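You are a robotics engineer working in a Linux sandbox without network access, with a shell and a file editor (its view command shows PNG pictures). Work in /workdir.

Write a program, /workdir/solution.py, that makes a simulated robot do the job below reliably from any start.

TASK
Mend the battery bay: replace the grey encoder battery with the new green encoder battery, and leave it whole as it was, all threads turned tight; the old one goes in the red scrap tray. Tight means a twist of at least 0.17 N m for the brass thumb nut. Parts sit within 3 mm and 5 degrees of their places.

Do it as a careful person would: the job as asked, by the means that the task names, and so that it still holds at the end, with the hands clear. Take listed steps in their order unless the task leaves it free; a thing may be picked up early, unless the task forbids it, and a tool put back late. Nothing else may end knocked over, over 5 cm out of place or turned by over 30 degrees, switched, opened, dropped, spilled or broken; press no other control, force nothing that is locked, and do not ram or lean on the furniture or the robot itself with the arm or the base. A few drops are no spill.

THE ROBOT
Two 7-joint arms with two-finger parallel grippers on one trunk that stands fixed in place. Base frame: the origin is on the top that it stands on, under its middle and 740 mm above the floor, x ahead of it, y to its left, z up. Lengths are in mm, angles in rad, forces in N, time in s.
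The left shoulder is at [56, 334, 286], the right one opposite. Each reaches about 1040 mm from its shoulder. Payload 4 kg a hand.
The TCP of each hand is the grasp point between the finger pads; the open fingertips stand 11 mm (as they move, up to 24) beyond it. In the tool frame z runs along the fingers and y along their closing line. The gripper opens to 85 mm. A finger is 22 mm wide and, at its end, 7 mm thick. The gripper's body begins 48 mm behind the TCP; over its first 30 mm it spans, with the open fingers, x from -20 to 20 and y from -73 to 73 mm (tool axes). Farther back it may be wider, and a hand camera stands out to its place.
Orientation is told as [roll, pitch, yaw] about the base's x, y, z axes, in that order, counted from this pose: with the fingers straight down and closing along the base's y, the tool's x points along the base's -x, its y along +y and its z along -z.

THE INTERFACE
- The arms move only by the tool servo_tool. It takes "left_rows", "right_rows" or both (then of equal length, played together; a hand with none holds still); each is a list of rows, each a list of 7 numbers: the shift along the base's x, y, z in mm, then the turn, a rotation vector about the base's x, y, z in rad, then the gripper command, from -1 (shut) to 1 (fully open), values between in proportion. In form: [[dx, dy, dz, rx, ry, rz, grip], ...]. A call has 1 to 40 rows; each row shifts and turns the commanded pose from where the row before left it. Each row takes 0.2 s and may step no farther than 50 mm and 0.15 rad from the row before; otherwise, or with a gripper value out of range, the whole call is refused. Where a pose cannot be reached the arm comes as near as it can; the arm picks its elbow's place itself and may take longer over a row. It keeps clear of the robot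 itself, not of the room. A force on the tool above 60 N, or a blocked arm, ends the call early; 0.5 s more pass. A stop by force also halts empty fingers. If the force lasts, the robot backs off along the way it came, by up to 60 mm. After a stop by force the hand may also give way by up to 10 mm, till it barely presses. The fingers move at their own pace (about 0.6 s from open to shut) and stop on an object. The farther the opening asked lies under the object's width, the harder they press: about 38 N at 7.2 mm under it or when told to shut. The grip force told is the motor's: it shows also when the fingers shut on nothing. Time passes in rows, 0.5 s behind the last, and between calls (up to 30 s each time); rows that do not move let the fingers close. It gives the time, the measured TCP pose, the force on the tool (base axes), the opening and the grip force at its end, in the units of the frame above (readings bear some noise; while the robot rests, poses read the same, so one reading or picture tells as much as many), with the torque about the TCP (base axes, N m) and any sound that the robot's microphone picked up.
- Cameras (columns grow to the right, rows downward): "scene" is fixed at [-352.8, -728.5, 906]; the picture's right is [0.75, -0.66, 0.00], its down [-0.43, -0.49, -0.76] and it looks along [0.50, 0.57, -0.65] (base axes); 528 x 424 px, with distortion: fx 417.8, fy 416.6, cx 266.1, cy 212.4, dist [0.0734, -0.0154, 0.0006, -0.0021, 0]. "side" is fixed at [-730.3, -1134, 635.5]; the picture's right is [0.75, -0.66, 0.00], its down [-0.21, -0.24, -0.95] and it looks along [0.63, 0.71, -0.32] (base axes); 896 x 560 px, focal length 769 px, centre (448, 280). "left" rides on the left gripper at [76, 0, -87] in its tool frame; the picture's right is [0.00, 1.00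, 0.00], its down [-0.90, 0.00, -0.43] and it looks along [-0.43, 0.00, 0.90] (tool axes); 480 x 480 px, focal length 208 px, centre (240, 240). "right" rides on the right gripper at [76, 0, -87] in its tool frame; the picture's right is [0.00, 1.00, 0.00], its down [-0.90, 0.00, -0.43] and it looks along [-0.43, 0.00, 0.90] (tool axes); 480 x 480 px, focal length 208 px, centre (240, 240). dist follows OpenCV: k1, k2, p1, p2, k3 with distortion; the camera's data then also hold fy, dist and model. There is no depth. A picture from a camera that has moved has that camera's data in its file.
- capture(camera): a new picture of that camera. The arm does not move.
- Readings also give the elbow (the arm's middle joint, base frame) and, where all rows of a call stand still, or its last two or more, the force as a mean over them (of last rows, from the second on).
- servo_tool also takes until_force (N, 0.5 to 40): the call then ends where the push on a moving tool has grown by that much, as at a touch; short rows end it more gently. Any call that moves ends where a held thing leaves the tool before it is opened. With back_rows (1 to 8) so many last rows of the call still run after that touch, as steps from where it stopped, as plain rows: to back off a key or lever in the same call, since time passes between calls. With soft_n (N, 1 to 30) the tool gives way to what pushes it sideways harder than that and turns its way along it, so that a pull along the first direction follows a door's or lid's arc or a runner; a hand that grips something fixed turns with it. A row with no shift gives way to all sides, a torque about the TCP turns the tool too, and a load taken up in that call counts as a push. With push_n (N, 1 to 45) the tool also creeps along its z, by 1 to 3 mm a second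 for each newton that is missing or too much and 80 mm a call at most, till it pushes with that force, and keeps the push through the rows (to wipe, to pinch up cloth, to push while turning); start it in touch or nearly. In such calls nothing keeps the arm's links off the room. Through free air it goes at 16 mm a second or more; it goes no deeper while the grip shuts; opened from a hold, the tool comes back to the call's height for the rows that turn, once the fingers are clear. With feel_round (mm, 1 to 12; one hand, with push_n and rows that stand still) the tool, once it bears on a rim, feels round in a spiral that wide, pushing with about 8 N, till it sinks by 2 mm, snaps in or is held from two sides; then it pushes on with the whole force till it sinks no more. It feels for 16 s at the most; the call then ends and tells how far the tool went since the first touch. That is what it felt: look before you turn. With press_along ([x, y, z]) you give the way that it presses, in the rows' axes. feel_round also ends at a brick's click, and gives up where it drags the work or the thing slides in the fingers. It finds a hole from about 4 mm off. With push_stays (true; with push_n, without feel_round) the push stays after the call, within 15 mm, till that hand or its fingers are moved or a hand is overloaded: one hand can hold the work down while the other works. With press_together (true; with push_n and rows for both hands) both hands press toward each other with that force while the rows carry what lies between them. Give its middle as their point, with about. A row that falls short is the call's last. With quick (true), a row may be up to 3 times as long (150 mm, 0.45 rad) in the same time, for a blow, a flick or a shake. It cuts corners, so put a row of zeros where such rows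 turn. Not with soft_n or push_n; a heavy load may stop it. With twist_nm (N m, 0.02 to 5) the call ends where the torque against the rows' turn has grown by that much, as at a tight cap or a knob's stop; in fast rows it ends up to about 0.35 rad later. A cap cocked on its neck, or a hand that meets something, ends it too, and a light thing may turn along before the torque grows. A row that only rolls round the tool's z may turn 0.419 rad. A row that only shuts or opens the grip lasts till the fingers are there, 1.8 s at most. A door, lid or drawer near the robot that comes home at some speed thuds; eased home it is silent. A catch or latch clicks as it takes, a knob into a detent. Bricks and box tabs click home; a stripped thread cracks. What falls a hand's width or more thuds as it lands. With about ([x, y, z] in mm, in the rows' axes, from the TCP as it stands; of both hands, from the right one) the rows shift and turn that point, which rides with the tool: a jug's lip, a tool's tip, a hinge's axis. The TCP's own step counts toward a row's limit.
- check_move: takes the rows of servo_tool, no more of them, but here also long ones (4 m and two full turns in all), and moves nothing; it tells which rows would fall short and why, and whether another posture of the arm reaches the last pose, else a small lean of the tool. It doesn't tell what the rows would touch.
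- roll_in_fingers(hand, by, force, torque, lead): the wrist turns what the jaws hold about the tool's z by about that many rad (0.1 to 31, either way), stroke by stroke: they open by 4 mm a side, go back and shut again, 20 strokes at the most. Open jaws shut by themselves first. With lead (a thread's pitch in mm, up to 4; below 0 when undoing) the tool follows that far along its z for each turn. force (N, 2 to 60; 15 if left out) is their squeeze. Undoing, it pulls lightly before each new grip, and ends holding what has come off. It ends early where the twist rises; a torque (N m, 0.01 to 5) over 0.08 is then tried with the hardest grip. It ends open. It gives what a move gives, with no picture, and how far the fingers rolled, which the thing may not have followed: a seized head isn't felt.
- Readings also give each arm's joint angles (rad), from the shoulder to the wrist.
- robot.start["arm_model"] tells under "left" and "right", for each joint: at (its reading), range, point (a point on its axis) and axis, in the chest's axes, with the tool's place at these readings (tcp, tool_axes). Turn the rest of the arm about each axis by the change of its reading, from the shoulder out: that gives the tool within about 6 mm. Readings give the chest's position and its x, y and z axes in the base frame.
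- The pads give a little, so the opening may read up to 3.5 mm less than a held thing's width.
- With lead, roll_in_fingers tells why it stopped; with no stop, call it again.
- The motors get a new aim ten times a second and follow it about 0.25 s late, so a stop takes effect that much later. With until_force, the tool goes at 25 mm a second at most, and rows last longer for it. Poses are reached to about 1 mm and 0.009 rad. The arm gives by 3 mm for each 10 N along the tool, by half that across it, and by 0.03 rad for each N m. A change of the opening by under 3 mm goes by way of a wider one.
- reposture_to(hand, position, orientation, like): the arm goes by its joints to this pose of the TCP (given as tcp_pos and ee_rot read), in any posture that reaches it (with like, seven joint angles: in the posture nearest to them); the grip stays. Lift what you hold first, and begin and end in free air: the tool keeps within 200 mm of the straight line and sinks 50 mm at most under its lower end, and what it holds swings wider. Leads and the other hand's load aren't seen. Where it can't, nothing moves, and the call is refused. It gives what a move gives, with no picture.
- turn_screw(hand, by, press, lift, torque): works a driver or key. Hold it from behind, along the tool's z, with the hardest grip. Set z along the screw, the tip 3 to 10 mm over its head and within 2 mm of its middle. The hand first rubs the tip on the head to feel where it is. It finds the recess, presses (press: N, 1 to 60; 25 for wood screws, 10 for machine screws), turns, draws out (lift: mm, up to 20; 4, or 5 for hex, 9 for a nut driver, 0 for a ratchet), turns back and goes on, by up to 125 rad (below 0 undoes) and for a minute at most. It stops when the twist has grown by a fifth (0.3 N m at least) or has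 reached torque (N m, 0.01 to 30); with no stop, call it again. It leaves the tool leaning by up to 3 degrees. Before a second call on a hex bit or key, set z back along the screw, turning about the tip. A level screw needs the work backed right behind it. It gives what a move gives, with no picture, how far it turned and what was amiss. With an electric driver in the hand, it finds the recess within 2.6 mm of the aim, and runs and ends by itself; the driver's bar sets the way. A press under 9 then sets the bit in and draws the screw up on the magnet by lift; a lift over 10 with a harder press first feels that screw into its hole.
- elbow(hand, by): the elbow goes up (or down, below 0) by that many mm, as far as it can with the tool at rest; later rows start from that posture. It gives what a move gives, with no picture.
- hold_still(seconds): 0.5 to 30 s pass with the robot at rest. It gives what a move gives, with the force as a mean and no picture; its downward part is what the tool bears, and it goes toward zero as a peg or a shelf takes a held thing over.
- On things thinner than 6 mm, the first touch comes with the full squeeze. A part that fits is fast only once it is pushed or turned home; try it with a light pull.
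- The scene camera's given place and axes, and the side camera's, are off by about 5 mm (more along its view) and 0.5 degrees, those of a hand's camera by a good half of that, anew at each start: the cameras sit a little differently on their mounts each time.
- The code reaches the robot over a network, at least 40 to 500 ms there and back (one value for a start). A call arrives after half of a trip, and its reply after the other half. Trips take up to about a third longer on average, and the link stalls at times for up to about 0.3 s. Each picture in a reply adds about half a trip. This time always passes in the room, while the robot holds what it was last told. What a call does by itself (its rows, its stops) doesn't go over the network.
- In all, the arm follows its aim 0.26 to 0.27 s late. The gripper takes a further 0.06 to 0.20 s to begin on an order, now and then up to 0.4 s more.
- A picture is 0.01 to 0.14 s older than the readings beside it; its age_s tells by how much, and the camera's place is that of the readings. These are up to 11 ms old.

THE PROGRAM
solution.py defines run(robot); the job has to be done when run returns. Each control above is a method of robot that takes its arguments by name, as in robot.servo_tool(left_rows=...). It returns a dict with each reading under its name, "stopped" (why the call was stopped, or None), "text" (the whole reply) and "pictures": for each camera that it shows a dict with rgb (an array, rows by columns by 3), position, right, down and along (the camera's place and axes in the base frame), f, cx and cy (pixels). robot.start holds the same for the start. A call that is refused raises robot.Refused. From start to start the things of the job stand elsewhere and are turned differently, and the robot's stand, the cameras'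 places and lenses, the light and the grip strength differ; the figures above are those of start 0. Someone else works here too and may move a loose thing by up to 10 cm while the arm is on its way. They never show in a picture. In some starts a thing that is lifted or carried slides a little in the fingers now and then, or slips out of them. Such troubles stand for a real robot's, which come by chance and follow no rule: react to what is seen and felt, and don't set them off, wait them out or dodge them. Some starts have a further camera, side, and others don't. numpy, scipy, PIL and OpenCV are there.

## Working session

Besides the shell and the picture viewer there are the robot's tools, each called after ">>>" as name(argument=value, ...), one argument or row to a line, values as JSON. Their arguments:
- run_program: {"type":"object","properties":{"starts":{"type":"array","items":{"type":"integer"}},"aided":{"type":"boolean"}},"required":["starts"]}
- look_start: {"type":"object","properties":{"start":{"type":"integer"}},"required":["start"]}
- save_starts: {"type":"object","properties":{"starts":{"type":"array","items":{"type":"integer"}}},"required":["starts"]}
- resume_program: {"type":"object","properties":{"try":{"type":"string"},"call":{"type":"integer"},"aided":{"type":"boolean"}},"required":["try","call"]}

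Start 0 reads:
time: 0.0
left_tcp_pos: [278.5, 560.3, 243.9]
left_ee_rot: [0.0, 0.0, 0.0]
left_ft_force: [-0.4, -0.4, 0.2]
left_torque: [0.01, 0.03, 0.01]
left_grip_width: 85.2
left_gripper_force: 0.2
left_joint angles: [-0.77, 0.098, 0.051, 1.974, -0.005, 1.07, -2.318]
left_elbow: [82.7, 360.9, 704.1]
right_tcp_pos: [278.4, -560.5, 390.4]
right_ee_rot: [0.0, 0.0, 0.0]
right_ft_force: [-0.3, 0.4, 0.4]
right_torque: [0.0, 0.0, 0.01]
right_grip_width: 85.3
right_gripper_force: 0.0
right_joint angles: [-0.789, 0.007, 0.026, 1.587, 0.0, 1.55, -2.325]
right_elbow: [59.1, -336.3, 709.1]
chest position: [-0.0, 0.1, 285.7]
chest axes: [[1.0, 0.0, 0.0], [0.0, 1.0, 0.0], [0.0, 0.0, 1.0]]
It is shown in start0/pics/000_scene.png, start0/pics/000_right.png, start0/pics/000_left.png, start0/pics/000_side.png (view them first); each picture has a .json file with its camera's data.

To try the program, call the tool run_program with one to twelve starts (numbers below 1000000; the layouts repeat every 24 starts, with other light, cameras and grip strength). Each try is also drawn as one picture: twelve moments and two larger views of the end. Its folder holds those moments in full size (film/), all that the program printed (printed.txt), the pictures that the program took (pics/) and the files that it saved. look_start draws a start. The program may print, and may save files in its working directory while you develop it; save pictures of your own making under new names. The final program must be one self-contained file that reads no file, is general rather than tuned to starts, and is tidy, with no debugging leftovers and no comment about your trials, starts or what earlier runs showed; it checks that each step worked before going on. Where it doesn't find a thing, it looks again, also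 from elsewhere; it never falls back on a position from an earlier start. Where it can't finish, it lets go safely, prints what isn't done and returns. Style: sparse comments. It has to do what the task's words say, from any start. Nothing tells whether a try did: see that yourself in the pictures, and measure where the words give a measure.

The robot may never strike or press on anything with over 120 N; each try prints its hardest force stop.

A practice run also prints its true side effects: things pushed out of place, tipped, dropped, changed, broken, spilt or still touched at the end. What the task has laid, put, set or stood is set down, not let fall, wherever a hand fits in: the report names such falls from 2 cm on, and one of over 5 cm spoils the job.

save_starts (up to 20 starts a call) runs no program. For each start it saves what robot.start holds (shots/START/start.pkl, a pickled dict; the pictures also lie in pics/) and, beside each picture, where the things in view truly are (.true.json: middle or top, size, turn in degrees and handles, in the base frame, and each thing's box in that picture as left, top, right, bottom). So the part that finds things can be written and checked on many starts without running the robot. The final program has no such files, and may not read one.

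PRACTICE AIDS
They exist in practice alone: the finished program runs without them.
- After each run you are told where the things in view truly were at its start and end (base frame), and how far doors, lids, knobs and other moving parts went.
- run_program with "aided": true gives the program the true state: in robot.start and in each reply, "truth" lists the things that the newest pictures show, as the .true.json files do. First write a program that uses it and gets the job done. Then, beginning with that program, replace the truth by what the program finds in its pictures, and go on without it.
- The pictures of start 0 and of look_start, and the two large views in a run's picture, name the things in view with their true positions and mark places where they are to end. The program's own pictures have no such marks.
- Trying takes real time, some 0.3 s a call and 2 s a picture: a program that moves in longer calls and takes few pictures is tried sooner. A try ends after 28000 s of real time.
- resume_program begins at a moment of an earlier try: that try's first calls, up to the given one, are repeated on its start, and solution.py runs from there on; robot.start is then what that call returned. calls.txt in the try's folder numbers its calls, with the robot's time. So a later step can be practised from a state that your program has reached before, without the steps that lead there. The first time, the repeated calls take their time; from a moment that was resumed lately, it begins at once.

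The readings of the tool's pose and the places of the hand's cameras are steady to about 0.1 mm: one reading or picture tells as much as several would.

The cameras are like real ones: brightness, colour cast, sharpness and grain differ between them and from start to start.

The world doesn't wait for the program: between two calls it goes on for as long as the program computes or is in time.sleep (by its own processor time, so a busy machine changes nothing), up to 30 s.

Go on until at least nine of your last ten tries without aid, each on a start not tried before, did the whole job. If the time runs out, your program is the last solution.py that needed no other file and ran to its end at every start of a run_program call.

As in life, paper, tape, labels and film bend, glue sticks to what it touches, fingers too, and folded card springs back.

```bash
cd /workdir; ls -laR . | head -50; cat start0/pics/*.json
```

```text
.:
total 16
drwxr-xr-x  4 agent agent 4096 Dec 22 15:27 .
drwxr-xr-x 22 root  root  4096 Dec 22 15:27 ..
drwxr-xr-x  2 agent agent 4096 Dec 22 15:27 pics
drwxr-xr-x  3 agent agent 4096 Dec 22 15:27 start0

./pics:
total 8
drwxr-xr-x 2 agent agent 4096 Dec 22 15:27 .
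drwxr-xr-x 4 agent agent 4096 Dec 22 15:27 ..

./start0:
total 12
drwxr-xr-x 3 agent agent 4096 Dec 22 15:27 .
drwxr-xr-x 4 agent agent 4096 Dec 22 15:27 ..
drwxr-xr-x 2 agent agent 4096 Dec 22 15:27 pics

./start0/pics:
total 1560
drwxr-xr-x 2 agent agent   4096 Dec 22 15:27 .
drwxr-xr-x 3 agent agent   4096 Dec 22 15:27 ..
-rw-r--r-- 1 agent agent    185 Jan  1  1970 000_left.json
-rw-r--r-- 1 agent agent 249249 Jan  1  1970 000_left.png
-rw-r--r-- 1 agent agent    187 Jan  1  1970 000_right.json
-rw-r--r-- 1 agent agent 276333 Jan  1  1970 000_right.png
-rw-r--r-- 1 agent agent    276 Jan  1  1970 000_scene.json
-rw-r--r-- 1 agent agent 330908 Jan  1  1970 000_scene.png
-rw-r--r-- 1 agent agent    196 Jan  1  1970 000_side.json
-rw-r--r-- 1 agent agent 710735 Jan  1  1970 000_side.png
{"position": [202.5, 560.3, 331.4], "right": [0.0, 1.0, 0.0005], "down": [0.9028, -0.0002, 0.43], "along": [0.43, 0.0005, -0.9028], "f": 207.8, "cx": 240.0, "cy": 240.0, "age_s": 0.048}{"position": [201.7, -559.9, 477.1], "right": [-0.0, 1.0, 0.0007], "down": [0.9028, -0.0002, 0.43], "along": [0.43, 0.0006, -0.9028], "f": 207.8, "cx": 240.0, "cy": 240.0, "age_s": 0.028}{"position": [-352.8, -728.5, 906.0], "right": [0.7476, -0.6642, 0.0], "down": [-0.4333, -0.4877, -0.7579], "along": [0.5034, 0.5666, -0.6524], "f": 417.8, "cx": 266.1, "cy": 212.4, "fy": 416.6, "dist": [0.0734, -0.0154, 0.0006, -0.0021, 0], "model": "radial", "age_s": 0.034}{"position": [-730.3, -1134.0, 635.5], "right": [0.7502, -0.6612, 0.0], "down": [-0.2137, -0.2425, -0.9463], "along": [0.6257, 0.71, -0.3232], "f": 769.3, "cx": 448.0, "cy": 280.0, "age_s": 0.036}
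```

View /workdir/start0/pics/000_scene.png

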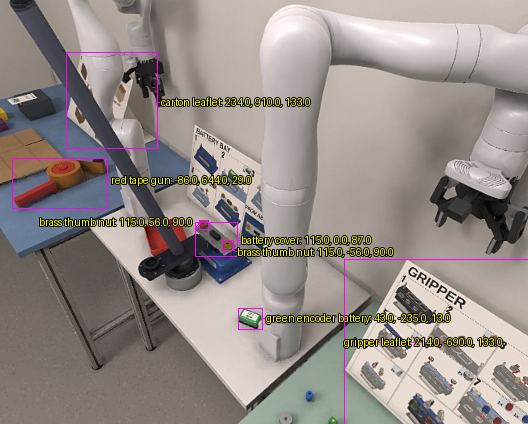

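View /workdir/start0/pics/000_right.png

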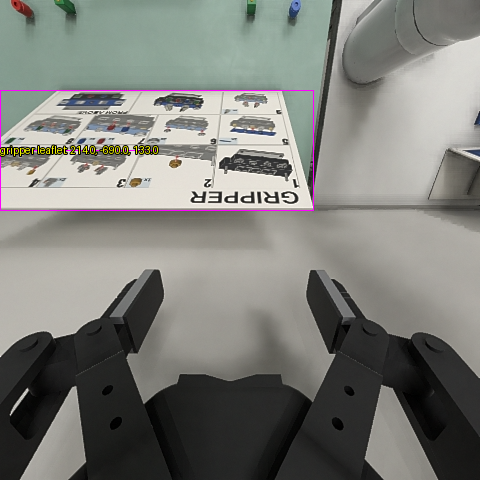

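View /workdir/start0/pics/000_left.png

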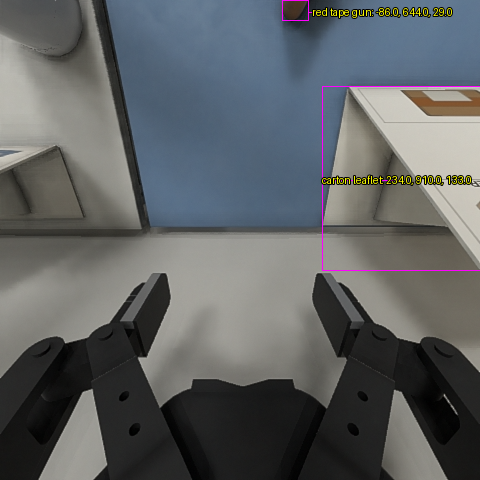

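View /workdir/start0/pics/000_side.png

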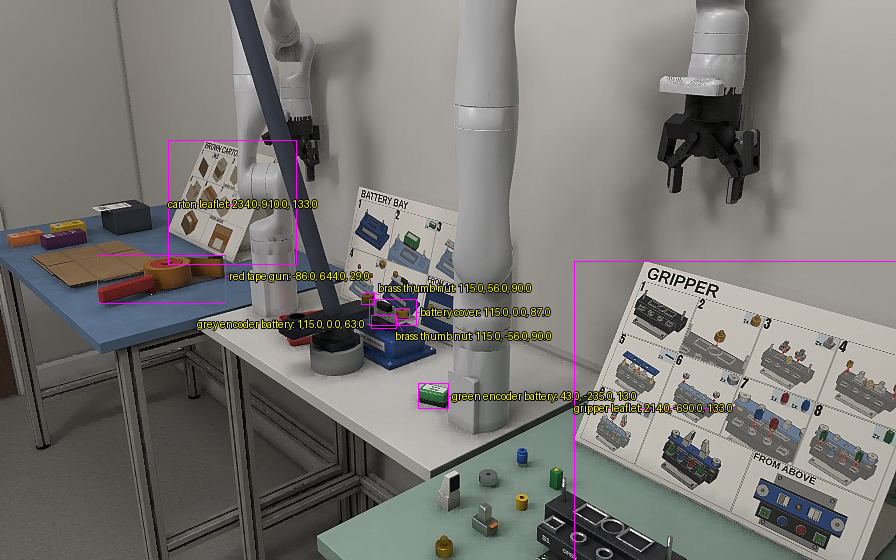

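>>> save_starts(
  starts=[0,1,2,3,4,5,6,7,8,9,10,11],
)

```text
shots/0: start.pkl, pics/000_scene.true.json, pics/000_right.true.json, pics/000_left.true.json, pics/000_side.true.json
shots/1: start.pkl, pics/000_scene.true.json, pics/000_right.true.json, pics/000_left.true.json, pics/000_side.true.json
shots/2: start.pkl, pics/000_scene.true.json, pics/000_right.true.json, pics/000_left.true.json, pics/000_side.true.json
shots/3: start.pkl, pics/000_scene.true.json, pics/000_right.true.json, pics/000_left.true.json, pics/000_side.true.json
shots/4: start.pkl, pics/000_scene.true.json, pics/000_right.true.json, pics/000_left.true.json, pics/000_side.true.json
shots/5: start.pkl, pics/000_scene.true.json, pics/000_right.true.json, pics/000_left.true.json, pics/000_side.true.json
shots/6: start.pkl, pics/000_scene.true.json, pics/000_right.true.json, pics/000_left.true.json, pics/000_side.true.json
shots/7: start.pkl, pics/000_scene.true.json, pics/000_right.true.json, pics/000_left.true.json, pics/000_side.true.json
shots/8: start.pkl, pics/000_scene.true.json, pics/000_right.true.json, pics/000_left.true.json, pics/000_side.true.json
shots/9: start.pkl, pics/000_scene.true.json, pics/000_right.true.json, pics/000_left.true.json, pics/000_side.true.json
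shots/10: start.pkl, pics/000_scene.true.json, pics/000_right.true.json, pics/000_left.true.json, pics/000_side.true.json
shots/11: start.pkl, pics/000_scene.true.json, pics/000_right.true.json, pics/000_left.true.json, pics/000_side.true.json
```

```bash
cd /workdir; ls -R . | head -60; nproc; free -g; python3 -c "import cv2,scipy,numpy;print(cv2.__version__,scipy.__version__,numpy.__version__)"; python3 --version; pip list 2>/dev/null
```

```text
.:
pics
shots
start0

./pics:

./shots:
0
1
10
11
2
3
4
5
6
7
8
9

./shots/0:
pics
start.pkl

./shots/0/pics:
000_left.json
000_left.png
000_left.true.json
000_right.json
000_right.png
000_right.true.json
000_scene.json
000_scene.png
000_scene.true.json
000_side.json
000_side.png
000_side.true.json

./shots/1:
pics
start.pkl

./shots/1/pics:
000_left.json
000_left.png
000_left.true.json
000_right.json
000_right.png
000_right.true.json
000_scene.json
000_scene.png
000_scene.true.json
000_side.json
000_side.png
000_side.true.json

./shots/10:
pics
start.pkl
2
               total        used        free      shared  buff/cache   available
Mem:               3           0           3           0           0           3
Swap:              0           0           0
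4.12.0 1.16.1 2.3.5
Python 3.13.15
```

```bash
cd /workdir; cat shots/0/pics/000_scene.true.json; echo; cat shots/0/pics/000_side.true.json; echo; python3 -c "
import pickle
d=pickle.load(open('shots/0/start.pkl','rb'))
for k,v in d.items():
    if k=='pictures':
        for c,p in v.items(): print(c,{a:(b if a!='rgb' else b.shape) for a,b in p.items()})
    else: print(k,v)
"
```

```text
{"time_s": 0.0, "things": [{"name": "battery cover", "centre": [115.0, 0.0, 87.0], "size": [140.0, 46.0, 19.0], "yaw": -90.0, "tilt": 0, "foot_top_z": [77.0, 96.0], "box": [195, 222, 237, 256]}, {"name": "green encoder battery", "centre": [43.0, -235.0, 13.0], "size": [52.0, 30.0, 25.0], "yaw": -67.0, "tilt": 0, "foot_top_z": [0.0, 25.0], "box": [238, 308, 262, 329]}, {"name": "brass thumb nut", "centre": [115.0, 56.0, 90.0], "size": [25.0, 25.0, 16.0], "yaw": -90.0, "tilt": 0, "foot_top_z": [82.0, 98.0], "box": [199, 220, 208, 229]}, {"name": "brass thumb nut", "centre": [115.0, -56.0, 90.0], "size": [25.0, 25.0, 16.0], "yaw": -90.0, "tilt": 0, "foot_top_z": [82.0, 98.0], "box": [222, 240, 233, 250]}, {"name": "grey encoder battery", "centre": [115.0, 0.0, 63.0], "size": [52.0, 30.0, 25.0], "yaw": -90.0, "tilt": 0, "foot_top_z": [50.0, 75.0]}, {"name": "gripper leaflet", "centre": [214.0, -690.0, 133.0], "size": [420.0, 193.0, 265.0], "yaw": -90.0, "tilt": 0, "foot_top_z": [0.0, 265.0], "box": [344, 259, 538, 431]}, {"name": "carton leaflet", "centre": [234.0, 910.0, 133.0], "size": [420.0, 193.0, 265.0], "yaw": -90.0, "tilt": 0, "foot_top_z": [0.0, 265.0], "box": [66, 52, 157, 148]}, {"name": "red tape gun", "centre": [-86.0, 644.0, 29.0], "size": [307.0, 125.0, 58.0], "yaw": 10.0, "tilt": 0, "foot_top_z": [0.0, 58.0], "handles": [[-175.0, 611.0, 29.0]], "box": [12, 158, 107, 208]}]}
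{"time_s": 0.0, "things": [{"name": "battery cover", "centre": [115.0, 0.0, 87.0], "size": [140.0, 46.0, 19.0], "yaw": -90.0, "tilt": 0, "foot_top_z": [77.0, 96.0], "box": [369, 299, 416, 325]}, {"name": "green encoder battery", "centre": [43.0, -235.0, 13.0], "size": [52.0, 30.0, 25.0], "yaw": -67.0, "tilt": 0, "foot_top_z": [0.0, 25.0], "box": [418, 383, 448, 408]}, {"name": "brass thumb nut", "centre": [115.0, 56.0, 90.0], "size": [25.0, 25.0, 16.0], "yaw": -90.0, "tilt": 0, "foot_top_z": [82.0, 98.0], "box": [361, 293, 374, 304]}, {"name": "brass thumb nut", "centre": [115.0, -56.0, 90.0], "size": [25.0, 25.0, 16.0], "yaw": -90.0, "tilt": 0, "foot_top_z": [82.0, 98.0], "box": [395, 308, 409, 319]}, {"name": "grey encoder battery", "centre": [115.0, 0.0, 63.0], "size": [52.0, 30.0, 25.0], "yaw": -90.0, "tilt": 0, "foot_top_z": [50.0, 75.0], "box": [371, 315, 396, 328]}, {"name": "gripper leaflet", "centre": [214.0, -690.0, 133.0], "size": [420.0, 193.0, 265.0], "yaw": -90.0, "tilt": 0, "foot_top_z": [0.0, 265.0], "box": [574, 261, 896, 560]}, {"name": "carton leaflet", "centre": [234.0, 910.0, 133.0], "size": [420.0, 193.0, 265.0], "yaw": -90.0, "tilt": 0, "foot_top_z": [0.0, 265.0], "box": [168, 140, 296, 264]}, {"name": "red tape gun", "centre": [-86.0, 644.0, 29.0], "size": [307.0, 125.0, 58.0], "yaw": 10.0, "tilt": 0, "foot_top_z": [0.0, 58.0], "handles": [[-175.0, 611.0, 29.0]], "box": [97, 255, 225, 303]}]}
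stopped None
text time: 0.0
left_tcp_pos: [278.5, 560.3, 243.9]
left_ee_rot: [0.0, 0.0, 0.0]
left_ft_force: [-0.4, -0.4, 0.2]
left_torque: [0.01, 0.03, 0.01]
left_grip_width: 85.2
left_gripper_force: 0.2
left_joint angles: [-0.77, 0.098, 0.051, 1.974, -0.005, 1.07, -2.318]
left_elbow: [82.7, 360.9, 704.1]
right_tcp_pos: [278.4, -560.5, 390.4]
right_ee_rot: [0.0, 0.0, 0.0]
right_ft_force: [-0.3, 0.4, 0.4]
right_torque: [0.0, 0.0, 0.01]
right_grip_width: 85.3
right_gripper_force: 0.0
right_joint angles: [-0.789, 0.007, 0.026, 1.587, 0.0, 1.55, -2.325]
right_elbow: [59.1, -336.3, 709.1]
chest position: [-0.0, 0.1, 285.7]
chest axes: [[1.0, 0.0, 0.0], [0.0, 1.0, 0.0], [0.0, 0.0, 1.0]]
time 0.0
left_tcp_pos [278.5, 560.3, 243.9]
left_ee_rot [0.0, 0.0, 0.0]
left_ft_force [-0.4, -0.4, 0.2]
left_torque [0.01, 0.03, 0.01]
left_grip_width 85.2
left_gripper_force 0.2
left_joint angles [-0.77, 0.098, 0.051, 1.974, -0.005, 1.07, -2.318]
left_elbow [82.7, 360.9, 704.1]
right_tcp_pos [278.4, -560.5, 390.4]
right_ee_rot [0.0, 0.0, 0.0]
right_ft_force [-0.3, 0.4, 0.4]
right_torque [0.0, 0.0, 0.01]
right_grip_width 85.3
right_gripper_force 0.0
right_joint angles [-0.789, 0.007, 0.026, 1.587, 0.0, 1.55, -2.325]
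right_elbow [59.1, -336.3, 709.1]
chest position [-0.0, 0.1, 285.7]
chest axes [[1.0, 0.0, 0.0], [0.0, 1.0, 0.0], [0.0, 0.0, 1.0]]
scene {'position': array([-352.8, -728.5,  906. ]), 'right': array([ 0.7476, -0.6642,  0.    ]), 'down': array([-0.4333, -0.4877, -0.7579]), 'along': array([ 0.5034,  0.5666, -0.6524]), 'f': 417.8, 'cx': 266.1, 'cy': 212.4, 'fy': 416.6, 'dist': array([ 0.0734, -0.0154,  0.0006, -0.0021,  0.    ]), 'model': 'radial', 'age_s': 0.034, 'rgb': (424, 528, 3)}
right {'position': array([ 201.7, -559.9,  477.1]), 'right': array([-0.e+00,  1.e+00,  7.e-04]), 'down': array([ 9.028e-01, -2.000e-04,  4.300e-01]), 'along': array([ 4.300e-01,  6.000e-04, -9.028e-01]), 'f': 207.8, 'cx': 240.0, 'cy': 240.0, 'age_s': 0.028, 'rgb': (480, 480, 3)}
left {'position': array([202.5, 560.3, 331.4]), 'right': array([0.e+00, 1.e+00, 5.e-04]), 'down': array([ 9.028e-01, -2.000e-04,  4.300e-01]), 'along': array([ 4.300e-01,  5.000e-04, -9.028e-01]), 'f': 207.8, 'cx': 240.0, 'cy': 240.0, 'age_s': 0.048, 'rgb': (480, 480, 3)}
side {'position': array([ -730.3, -1134. ,   635.5]), 'right': array([ 0.7502, -0.6612,  0.    ]), 'down': array([-0.2137, -0.2425, -0.9463]), 'along': array([ 0.6257,  0.71  , -0.3232]), 'f': 769.3, 'cx': 448.0, 'cy': 280.0, 'age_s': 0.036, 'rgb': (560, 896, 3)}
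arm_model {'left': {'at': [-0.77039, 0.09774, 0.05009, 1.97379, -0.00559, 1.07041, -2.31867], 'range': [[-3.05433, 3.05433], [-2.19911, 2.19911], [-3.05433, 3.05433], [0.03491, 2.53073], [-3.05433, 3.05433], [-2.04204, 2.04204], [-3.05433, 3.05433]], 'point': [[60.0, 330.0, -128.3], [56.3, 333.9, 0.0], [66.6, 352.7, 209.4], [85.9, 362.7, 418.8], [215.0, 492.4, 318.7], [278.3, 560.4, 267.9], [278.4, 560.3, 100.4]], 'axis': [[0.0, 0.0, -1.0], [-0.6964, 0.7177, 0.0], [0.07, 0.068, 0.9952], [-0.7313, 0.6821, 0.0049], [0.5967, 0.6432, -0.4799], [-0.7331, 0.6801, 0.0], [-0.0001, -0.0001, -1.0]], 'slides': [False, False, False, False, False, False, False], 'tcp': [278.4, 560.3, -41.7], 'tool_axes': [[-1.0, 0.0001, 0.0001], [0.0001, 1.0, -0.0001], [-0.0001, -0.0001, -1.0]]}, 'right': {'at': [-0.78941, 0.00663, 0.02705, 1.58563, -0.00017, 1.54933, -2.3253], 'range': [[-3.05433, 3.05433], [-2.19911, 2.19911], [-3.05433, 3.05433], [0.03491, 2.53073], [-3.05433, 3.05433], [-2.04204, 2.04204], [-3.05433, 3.05433]], 'point': [[60.0, -330.0, -128.3], [56.2, -333.8, 0.0], [52.6, -339.3, 210.4], [58.3, -335.9, 420.8], [205.6, -483.4, 416.3], [278.3, -560.4, 414.0], [278.4, -560.3, 246.6]], 'axis': [[0.0, 0.0, 1.0], [0.7099, 0.7043, 0.0], [-0.0046, 0.0047, -1.0], [0.7287, 0.6849, -0.0002], [-0.6847, 0.7285, 0.0215], [0.7287, 0.6849, 0.0001], [0.0, -0.0001, 1.0]], 'slides': [False, False, False, False, False, False, False], 'tcp': [278.4, -560.3, 104.5], 'tool_axes': [[-1.0, 0.0, 0.0], [0.0, 1.0, 0.0001], [0.0, 0.0001, -1.0]]}}
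```

>>> save_starts(
  starts=[12,13,14,15,16,17,18,19,20,21,22,23],
)

```text
shots/12: start.pkl, pics/000_scene.true.json, pics/000_right.true.json, pics/000_left.true.json, pics/000_side.true.json
shots/13: start.pkl, pics/000_scene.true.json, pics/000_right.true.json, pics/000_left.true.json, pics/000_side.true.json
shots/14: start.pkl, pics/000_scene.true.json, pics/000_right.true.json, pics/000_left.true.json, pics/000_side.true.json
shots/15: start.pkl, pics/000_scene.true.json, pics/000_right.true.json, pics/000_left.true.json, pics/000_side.true.json
shots/16: start.pkl, pics/000_scene.true.json, pics/000_right.true.json, pics/000_left.true.json, pics/000_side.true.json
shots/17: start.pkl, pics/000_scene.true.json, pics/000_right.true.json, pics/000_left.true.json, pics/000_side.true.json
shots/18: start.pkl, pics/000_scene.true.json, pics/000_right.true.json, pics/000_left.true.json, pics/000_side.true.json
shots/19: start.pkl, pics/000_scene.true.json, pics/000_right.true.json, pics/000_left.true.json, pics/000_side.true.json
shots/20: start.pkl, pics/000_scene.true.json, pics/000_right.true.json, pics/000_left.true.json, pics/000_side.true.json
shots/21: start.pkl, pics/000_scene.true.json, pics/000_right.true.json, pics/000_left.true.json, pics/000_side.true.json
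shots/22: start.pkl, pics/000_scene.true.json, pics/000_right.true.json, pics/000_left.true.json, pics/000_side.true.json
shots/23: start.pkl, pics/000_scene.true.json, pics/000_right.true.json, pics/000_left.true.json, pics/000_side.true.json
```

```bash
cd /workdir; cat > /tmp/a.py <<'E'
import json,pickle,glob,numpy as np,cv2
ims=[]
for s in range(24):
    d=pickle.load(open(f'shots/{s}/start.pkl','rb'))
    print(s,d['left_tcp_pos'],d['right_tcp_pos'],d['chest position'],list(d['pictures']),d['pictures']['scene']['position'])
    seen={}
    for f in glob.glob(f'shots/{s}/pics/*.true.json'):
        for t in json.load(open(f))['things']:
            seen[(t['name'],tuple(t['centre']))]=t
    for k,t in sorted(seen.items()):
        print('    ',t['name'],t['centre'],t['size'],t['yaw'])
    ims.append(d['pictures']['scene']['rgb'])
for i in range(2):
    sub=[cv2.resize(x,(528,424)) for x in ims[i*12:i*12+12]]
    cv2.imwrite(f'/tmp/m{i}.png',np.vstack([np.hstack(sub[j*4:j*4+4]) for j in range(3)])[:,:,::-1])
E
python3 /tmp/a.py
```

```text
0 [278.5, 560.3, 243.9] [278.4, -560.5, 390.4] [-0.0, 0.1, 285.7] ['scene', 'right', 'left', 'side'] [-352.8 -728.5  906. ]
     battery cover [115.0, 0.0, 87.0] [140.0, 46.0, 19.0] -90.0
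     brass thumb nut [115.0, -56.0, 90.0] [25.0, 25.0, 16.0] -90.0
     brass thumb nut [115.0, 56.0, 90.0] [25.0, 25.0, 16.0] -90.0
     carton leaflet [234.0, 910.0, 133.0] [420.0, 193.0, 265.0] -90.0
     green encoder battery [43.0, -235.0, 13.0] [52.0, 30.0, 25.0] -67.0
     grey encoder battery [115.0, 0.0, 63.0] [52.0, 30.0, 25.0] -90.0
     gripper leaflet [214.0, -690.0, 133.0] [420.0, 193.0, 265.0] -90.0
     red tape gun [-86.0, 644.0, 29.0] [307.0, 125.0, 58.0] 10.0
1 [278.4, 560.4, 244.0] [278.4, -560.4, 390.4] [0.2, -0.1, 285.8] ['scene', 'right', 'left', 'side'] [-406.4 -483.7 1083.8]Traceback (most recent call last):
  File "/tmp/a.py", line 9, in <module>
    seen[(t['name'],tuple(t['centre']))]=t
                          ~^^^^^^^^^^
KeyError: 'centre'
```

View /tmp/m0.png

```text
The path /tmp/m0.png does not exist. Please provide a valid path.
```

```bash
cd /workdir; cat > /tmp/a.py <<'E'
import json,pickle,glob,numpy as np,cv2
ims=[]
for s in range(24):
    d=pickle.load(open(f'shots/{s}/start.pkl','rb'))
    print(s,d['left_tcp_pos'],d['right_tcp_pos'],len(d['pictures']),d['pictures']['scene']['position'])
    seen={}
    for f in glob.glob(f'shots/{s}/pics/*.true.json'):
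        for t in json.load(open(f))['things']:
            t.pop('box',None)
            seen[(t['name'],tuple(t.get('centre',t.get('top',[0]))))]=t
    for k,t in sorted(seen.items()):
        if any(w in t['name'] for w in ('green enc','cover','tray','battery bay','battery leaf')):
            if 'centre' in t: print('    ',t['name'],t['centre'],t['yaw'])
            else: print('   ',t)
    ims.append(d['pictures']['scene']['rgb'])
for i in range(2):
    sub=[cv2.resize(x,(528,424)) for x in ims[i*12:i*12+12]]
    cv2.imwrite(f'/tmp/m{i}.png',np.vstack([np.hstack(sub[j*4:j*4+4]) for j in range(3)])[:,:,::-1])
E
python3 /tmp/a.py
```

```text
0 [278.5, 560.3, 243.9] [278.4, -560.5, 390.4] 4 [-352.8 -728.5  906. ]
     battery cover [115.0, 0.0, 87.0] -90.0
     green encoder battery [43.0, -235.0, 13.0] -67.0
1 [278.4, 560.4, 244.0] [278.4, -560.4, 390.4] 4 [-406.4 -483.7 1083.8]
     battery cover [115.0, 0.0, 87.0] -90.0
     green encoder battery [7.0, -244.0, 13.0] -95.0
    {'name': 'red scrap tray', 'top': [47.0, 183.0, 4.0], 'size': [108.0, 98.0], 'yaw': -103.0}
2 [278.4, 560.3, 244.0] [278.4, -560.4, 390.2] 4 [-659.   631.5  737.8]
     battery cover [115.0, 0.0, 87.0] -90.0
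     green encoder battery [51.0, -114.0, 13.0] 137.0
    {'name': 'red scrap tray', 'top': [102.0, 207.0, 4.0], 'size': [108.0, 98.0], 'yaw': -85.0}
3 [278.4, 560.2, 244.1] [278.4, -560.1, 390.3] 4 [-525.5 -837.6 1239.9]
     battery cover [115.0, 0.0, 87.0] -90.0
     green encoder battery [78.0, -121.0, 13.0] -112.0
    {'name': 'red scrap tray', 'top': [11.0, 173.0, 4.0], 'size': [108.0, 98.0], 'yaw': -103.0}
4 [278.5, 560.1, 244.1] [278.5, -560.6, 390.3] 4 [-324.   663.6  984. ]
     battery cover [115.0, 0.0, 87.0] -90.0
     green encoder battery [88.0, -133.0, 13.0] 97.0
    {'name': 'red scrap tray', 'top': [37.0, 196.0, 4.0], 'size': [108.0, 98.0], 'yaw': -75.0}
5 [345.0, 150.2, 307.7] [278.3, -560.4, 244.1] 4 [-477.8  392.5  708.1]
     battery cover [165.0, 0.0, 87.0] -90.0
     battery leaflet [311.0, -79.0, 128.0] -91.0
     green encoder battery [52.0, -230.0, 13.0] 96.0
    {'name': 'red scrap tray', 'top': [153.0, 198.0, 4.0], 'size': [108.0, 98.0], 'yaw': -74.0}
     scrap tray [153.0, 198.0, 13.0] -74.0
6 [278.4, 560.4, 244.2] [278.4, -560.2, 390.2] 4 [-331.8  678.5  975.9]
     battery cover [115.0, 0.0, 87.0] -90.0
     green encoder battery [155.0, -125.0, 13.0] 76.0
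    {'name': 'red scrap tray', 'top': [21.0, 170.0, 4.0], 'size': [108.0, 98.0], 'yaw': -118.0}
7 [278.5, 560.4, 244.3] [278.4, -560.3, 390.5] 4 [-619.5 -691.9  719.8]
     battery cover [115.0, 0.0, 87.0] -90.0
     green encoder battery [43.0, -249.0, 13.0] 6.0
    {'name': 'red scrap tray', 'top': [59.0, 185.0, 4.0], 'size': [108.0, 98.0], 'yaw': -129.0}
8 [278.4, 560.2, 244.1] [278.3, -560.2, 390.3] 4 [-360.1  554.8 1045.9]
     battery cover [115.0, 0.0, 87.0] -90.0
     green encoder battery [77.0, -146.0, 13.0] 113.0
    {'name': 'red scrap tray', 'top': [43.0, 182.0, 4.0], 'size': [108.0, 98.0], 'yaw': -66.0}
9 [278.5, 560.3, 244.1] [278.3, -560.2, 390.4] 4 [-695.3 -867.4 1110. ]
     battery cover [115.0, 0.0, 87.0] -90.0
     green encoder battery [-1.0, -202.0, 13.0] -115.0
    {'name': 'red scrap tray', 'top': [74.0, 189.0, 4.0], 'size': [108.0, 98.0], 'yaw': -65.0}
10 [278.5, 560.1, 244.0] [278.3, -560.2, 390.4] 4 [-483.   575.8  978. ]
     battery cover [115.0, 0.0, 87.0] -90.0
     green encoder battery [129.0, -183.0, 13.0] 0.0
    {'name': 'red scrap tray', 'top': [15.0, 188.0, 4.0], 'size': [108.0, 98.0], 'yaw': -91.0}
11 [278.3, 560.3, 244.1] [278.3, -560.3, 390.3] 4 [-532.9  639.4  878.2]
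     battery cover [115.0, 0.0, 87.0] -90.0
     green encoder battery [42.0, -136.0, 13.0] -105.0
    {'name': 'red scrap tray', 'top': [31.0, 165.0, 4.0], 'size': [108.0, 98.0], 'yaw': -61.0}
12 [278.4, 560.4, 244.2] [278.5, -560.3, 390.4] 4 [ 146.   182.7 1259.6]
     battery cover [115.0, 0.0, 87.0] -90.0
     green encoder battery [168.0, -117.0, 13.0] 9.0
    {'name': 'red scrap tray', 'top': [84.0, 177.0, 4.0], 'size': [108.0, 98.0], 'yaw': -117.0}
13 [278.4, 560.3, 244.1] [278.4, -560.3, 390.4] 4 [-392.5  595.5  986.4]
     battery cover [115.0, 0.0, 87.0] -90.0
     green encoder battery [175.0, -216.0, 13.0] -165.0
    {'name': 'red scrap tray', 'top': [71.0, 188.0, 4.0], 'size': [108.0, 98.0], 'yaw': -70.0}
14 [278.4, 560.1, 244.4] [278.3, -560.2, 390.3] 4 [-576.4 -661.9  838. ]
     battery cover [115.0, 0.0, 87.0] -90.0
     green encoder battery [3.0, -142.0, 13.0] 12.0
    {'name': 'red scrap tray', 'top': [26.0, 143.0, 4.0], 'size': [108.0, 98.0], 'yaw': -78.0}
15 [321.2, 196.0, 387.1] [278.5, -560.3, 244.2] 4 [-648.9 -960.1  854.5]
     battery cover [165.0, 0.0, 87.0] -90.0
     battery leaflet [304.0, 42.0, 128.0] -97.0
     green encoder battery [80.0, -93.0, 13.0] -160.0
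    {'name': 'red scrap tray', 'top': [61.0, 199.0, 4.0], 'size': [108.0, 98.0], 'yaw': -78.0}
16 [278.6, 560.3, 244.1] [278.4, -560.4, 390.1] 4 [-377.8  501.  1067.2]
     battery cover [115.0, 0.0, 87.0] -90.0
     green encoder battery [71.0, -117.0, 13.0] 79.0
    {'name': 'red scrap tray', 'top': [49.0, 178.0, 4.0], 'size': [108.0, 98.0], 'yaw': -115.0}
17 [278.6, 560.3, 244.2] [278.4, -560.1, 390.5] 4 [-449.8  827.2  723.2]
     battery cover [115.0, 0.0, 87.0] -90.0
     green encoder battery [122.0, -191.0, 13.0] -116.0
    {'name': 'red scrap tray', 'top': [28.0, 183.0, 4.0], 'size': [108.0, 98.0], 'yaw': -108.0}
18 [340.6, 159.6, 387.0] [278.3, -560.2, 243.9] 4 [-294.7  331.9  832.8]
     battery cover [165.0, 0.0, 87.0] -90.0
     battery leaflet [315.0, -90.0, 128.0] -93.0
     green encoder battery [109.0, -195.0, 13.0] 143.0
    {'name': 'red scrap tray', 'top': [113.0, 171.0, 4.0], 'size': [108.0, 98.0], 'yaw': -101.0}
     scrap tray [113.0, 171.0, 13.0] -101.0
19 [278.5, 560.2, 244.0] [278.5, -560.3, 244.5] 4 [-367.4  483.7 1042.5]
     battery cover [165.0, 0.0, 87.0] -90.0
     green encoder battery [112.0, -187.0, 13.0] -163.0
    {'name': 'red scrap tray', 'top': [61.0, 150.0, 4.0], 'size': [108.0, 98.0], 'yaw': -85.0}
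20 [278.6, 560.2, 244.2] [278.3, -560.2, 390.2] 4 [-420.3 -661.4  939.7]
     battery cover [115.0, 0.0, 87.0] -90.0
     green encoder battery [62.0, -137.0, 13.0] -7.0
    {'name': 'red scrap tray', 'top': [28.0, 147.0, 4.0], 'size': [108.0, 98.0], 'yaw': -59.0}
21 [278.4, 560.3, 244.2] [278.3, -560.4, 390.3] 4 [-434.2  492.8 1037.4]
     battery cover [115.0, 0.0, 87.0] -90.0
     green encoder battery [189.0, -48.0, 13.0] -89.0
    {'name': 'red scrap tray', 'top': [60.0, 178.0, 4.0], 'size': [108.0, 98.0], 'yaw': -114.0}
22 [278.4, 560.5, 244.3] [278.3, -560.2, 390.2] 4 [-393.5  505.  1058.8]
     battery cover [115.0, 0.0, 87.0] -90.0
     green encoder battery [47.0, -142.0, 13.0] -120.0
    {'name': 'red scrap tray', 'top': [75.0, 189.0, 4.0], 'size': [108.0, 98.0], 'yaw': -64.0}
23 [278.3, 560.3, 244.1] [278.6, -560.2, 390.3] 4 [-583.3  597.7  841.8]
     battery cover [115.0, 0.0, 87.0] -90.0
     green encoder battery [83.0, -149.0, 13.0] -110.0
    {'name': 'red scrap tray', 'top': [70.0, 162.0, 4.0], 'size': [108.0, 98.0], 'yaw': -84.0}
```

View /tmp/m0.png

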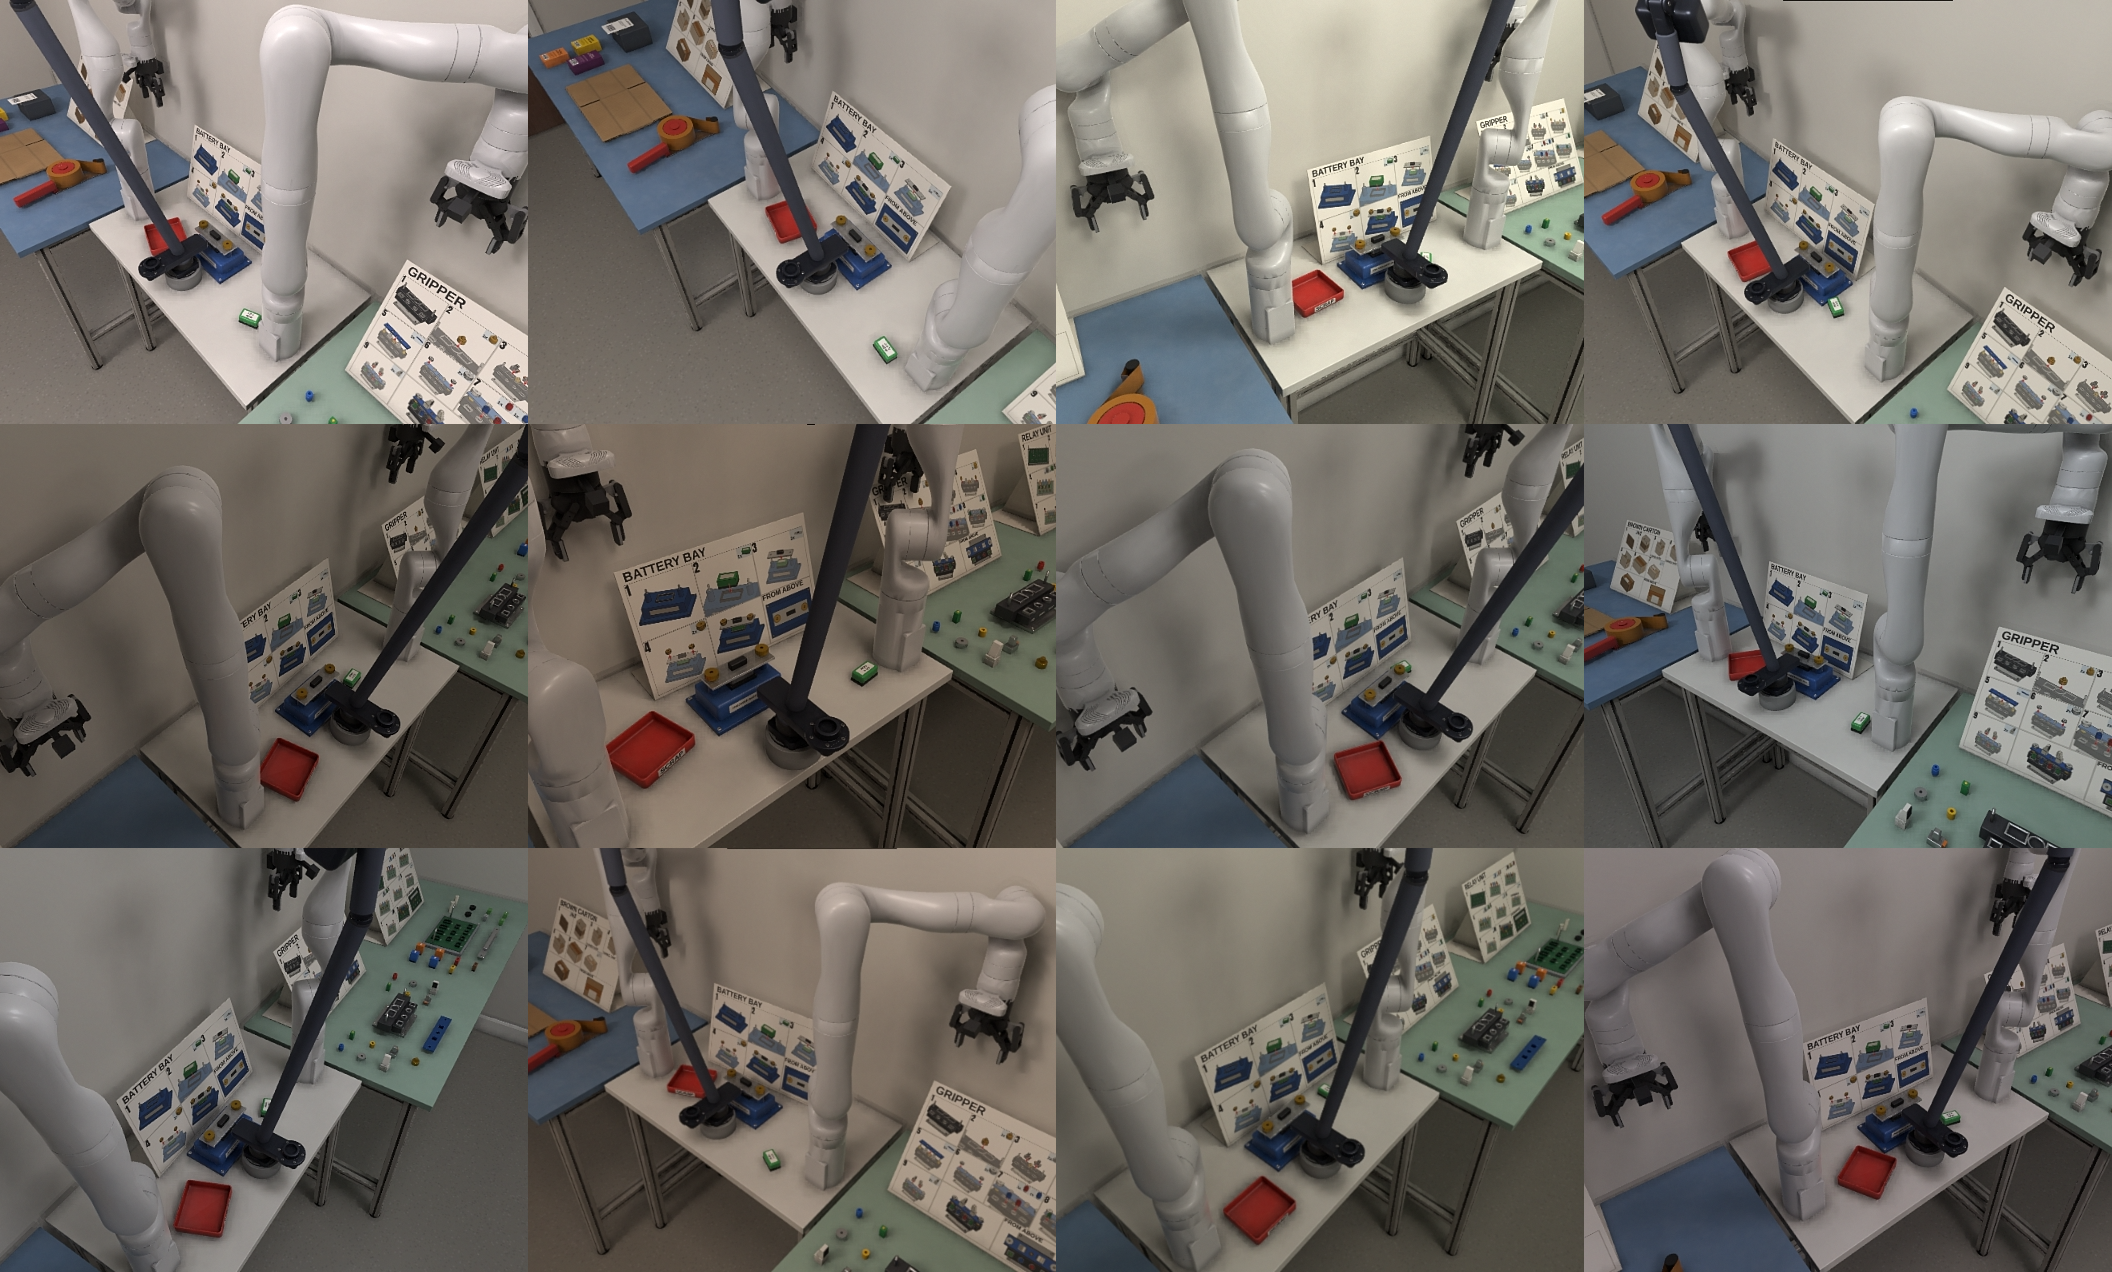

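View /tmp/m1.png

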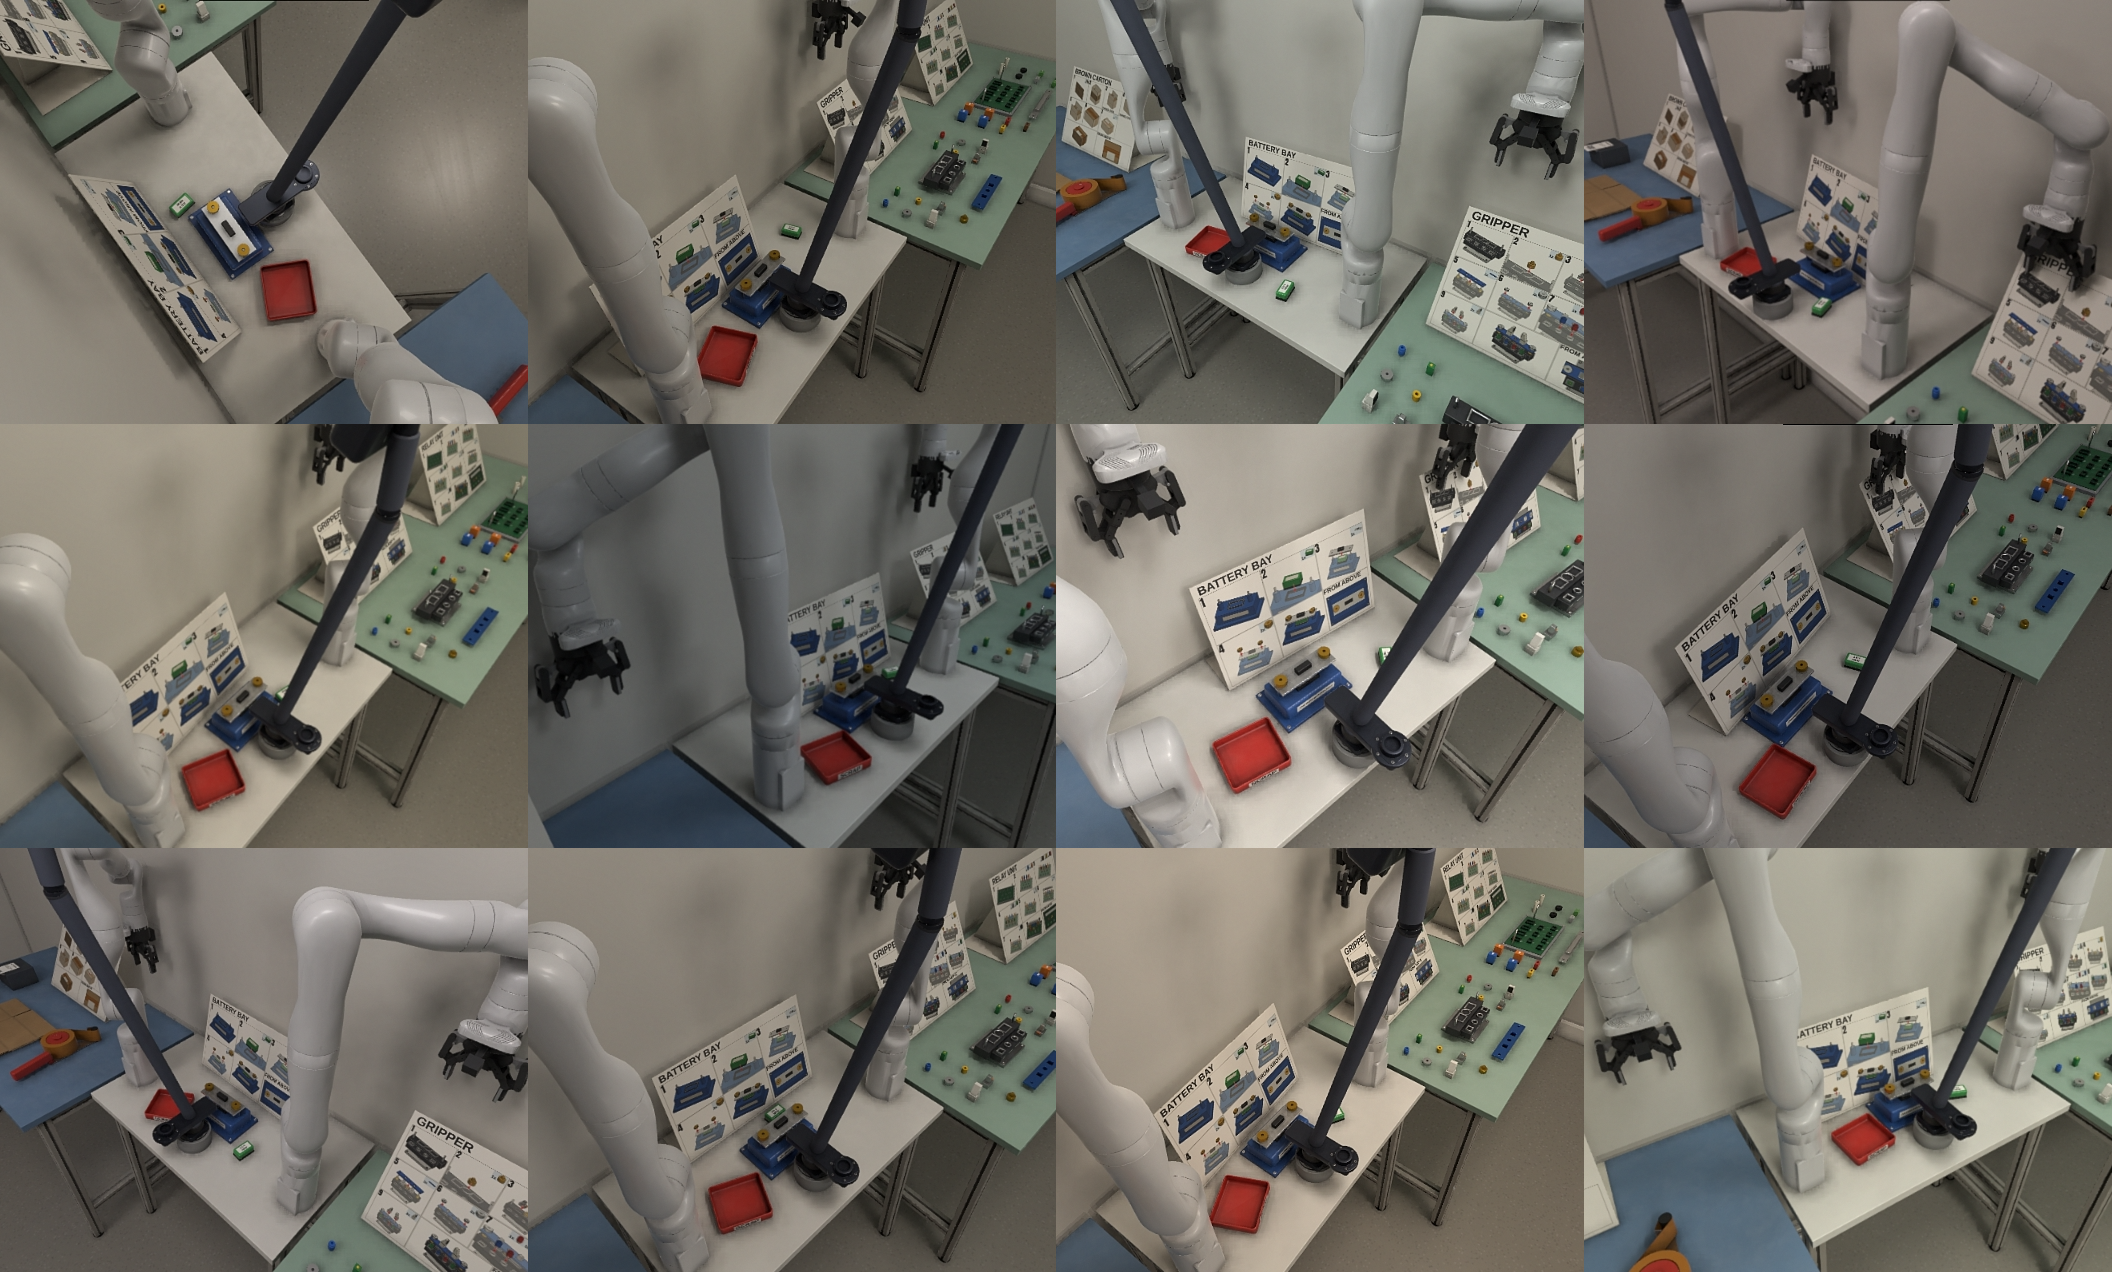

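```bash
cd /workdir; python3 -c "
import cv2,numpy as np
a=[cv2.imread(f'shots/{s}/pics/000_left.png') for s in (5,15,18)]
cv2.imwrite('/tmp/l.png',np.hstack(a))
a=cv2.imread('shots/5/pics/000_side.png'); print(a.shape)
cv2.imwrite('/tmp/s.png',cv2.resize(a,None,fx=2,fy=2,interpolation=cv2.INTER_CUBIC))
"; cat shots/5/pics/000_scene.true.json
```

```text
(560, 896, 3)
{"time_s": 0.0, "things": [{"name": "battery cover", "centre": [165.0, 0.0, 87.0], "size": [140.0, 46.0, 19.0], "yaw": -90.0, "tilt": 0, "foot_top_z": [77.0, 96.0], "box": [171, 224, 247, 267]}, {"name": "green encoder battery", "centre": [52.0, -230.0, 13.0], "size": [52.0, 30.0, 25.0], "yaw": 96.0, "tilt": 0, "foot_top_z": [0.0, 25.0], "box": [322, 236, 350, 263]}, {"name": "brass thumb nut", "centre": [165.0, 56.0, 90.0], "size": [25.0, 25.0, 16.0], "yaw": -90.0, "tilt": 0, "foot_top_z": [82.0, 98.0], "box": [176, 244, 191, 258]}, {"name": "brass thumb nut", "centre": [165.0, -56.0, 90.0], "size": [25.0, 25.0, 16.0], "yaw": -90.0, "tilt": 0, "foot_top_z": [82.0, 98.0], "box": [227, 220, 241, 232]}, {"name": "grey encoder battery", "centre": [165.0, 0.0, 63.0], "size": [52.0, 30.0, 25.0], "yaw": -90.0, "tilt": 0, "foot_top_z": [50.0, 75.0], "box": [200, 246, 226, 263]}, {"name": "red scrap tray", "top": [153.0, 198.0, 4.0], "size": [108.0, 98.0], "yaw": -74.0}, {"name": "gripper leaflet", "centre": [264.0, -690.0, 133.0], "size": [420.0, 193.0, 265.0], "yaw": -90.0, "tilt": 0, "foot_top_z": [0.0, 265.0], "box": [318, 25, 475, 173]}, {"name": "battery leaflet", "centre": [311.0, -79.0, 128.0], "size": [420.0, 110.0, 256.0], "yaw": -91.0, "tilt": 0, "foot_top_z": [0.0, 256.0], "box": [85, 87, 287, 278]}, {"name": "jaw sensor", "centre": [55.0, -540.0, 14.0], "size": [14.0, 12.0, 28.0], "yaw": -90.0, "tilt":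 0, "foot_top_z": [0.0, 28.0], "box": [424, 186, 434, 200]}, {"name": "blue air fitting", "centre": [60.0, -470.0, 13.0], "size": [16.0, 16.0, 26.0], "yaw": -90.0, "tilt": 0, "foot_top_z": [0.0, 26.0], "box": [404, 197, 412, 209]}, {"name": "scrap tray", "centre": [153.0, 198.0, 13.0], "size": [120.0, 110.0, 25.0], "yaw": -74.0, "tilt": 0, "foot_top_z": [0.0, 25.0], "box": [77, 287, 167, 365]}, {"name": "spacer bush", "centre": [-15.0, -540.0, 8.0], "size": [16.0, 16.0, 16.0], "yaw": -180.0, "tilt": 0, "foot_top_z": [0.0, 16.0], "box": [450, 204, 459, 213]}, {"name": "knurled nut", "centre": [-10.0, -470.0, 8.0], "size": [25.0, 25.0, 16.0], "yaw": -90.0, "tilt": 0, "foot_top_z": [0.0, 16.0], "box": [427, 213, 440, 224]}, {"name": "sliding jaw", "centre": [-85.0, -543.0, 19.0], "size": [34.0, 20.0, 37.0], "yaw": 90.0, "tilt": 0, "foot_top_z": [0.0, 37.0], "box": [474, 211, 491, 230]}, {"name": "gripper finger", "centre": [-85.0, -471.0, 26.0], "size": [24.0, 22.0, 52.0], "yaw": 90.0, "tilt": 0, "foot_top_z": [0.0, 52.0], "box": [455, 216, 475, 244]}]}
```

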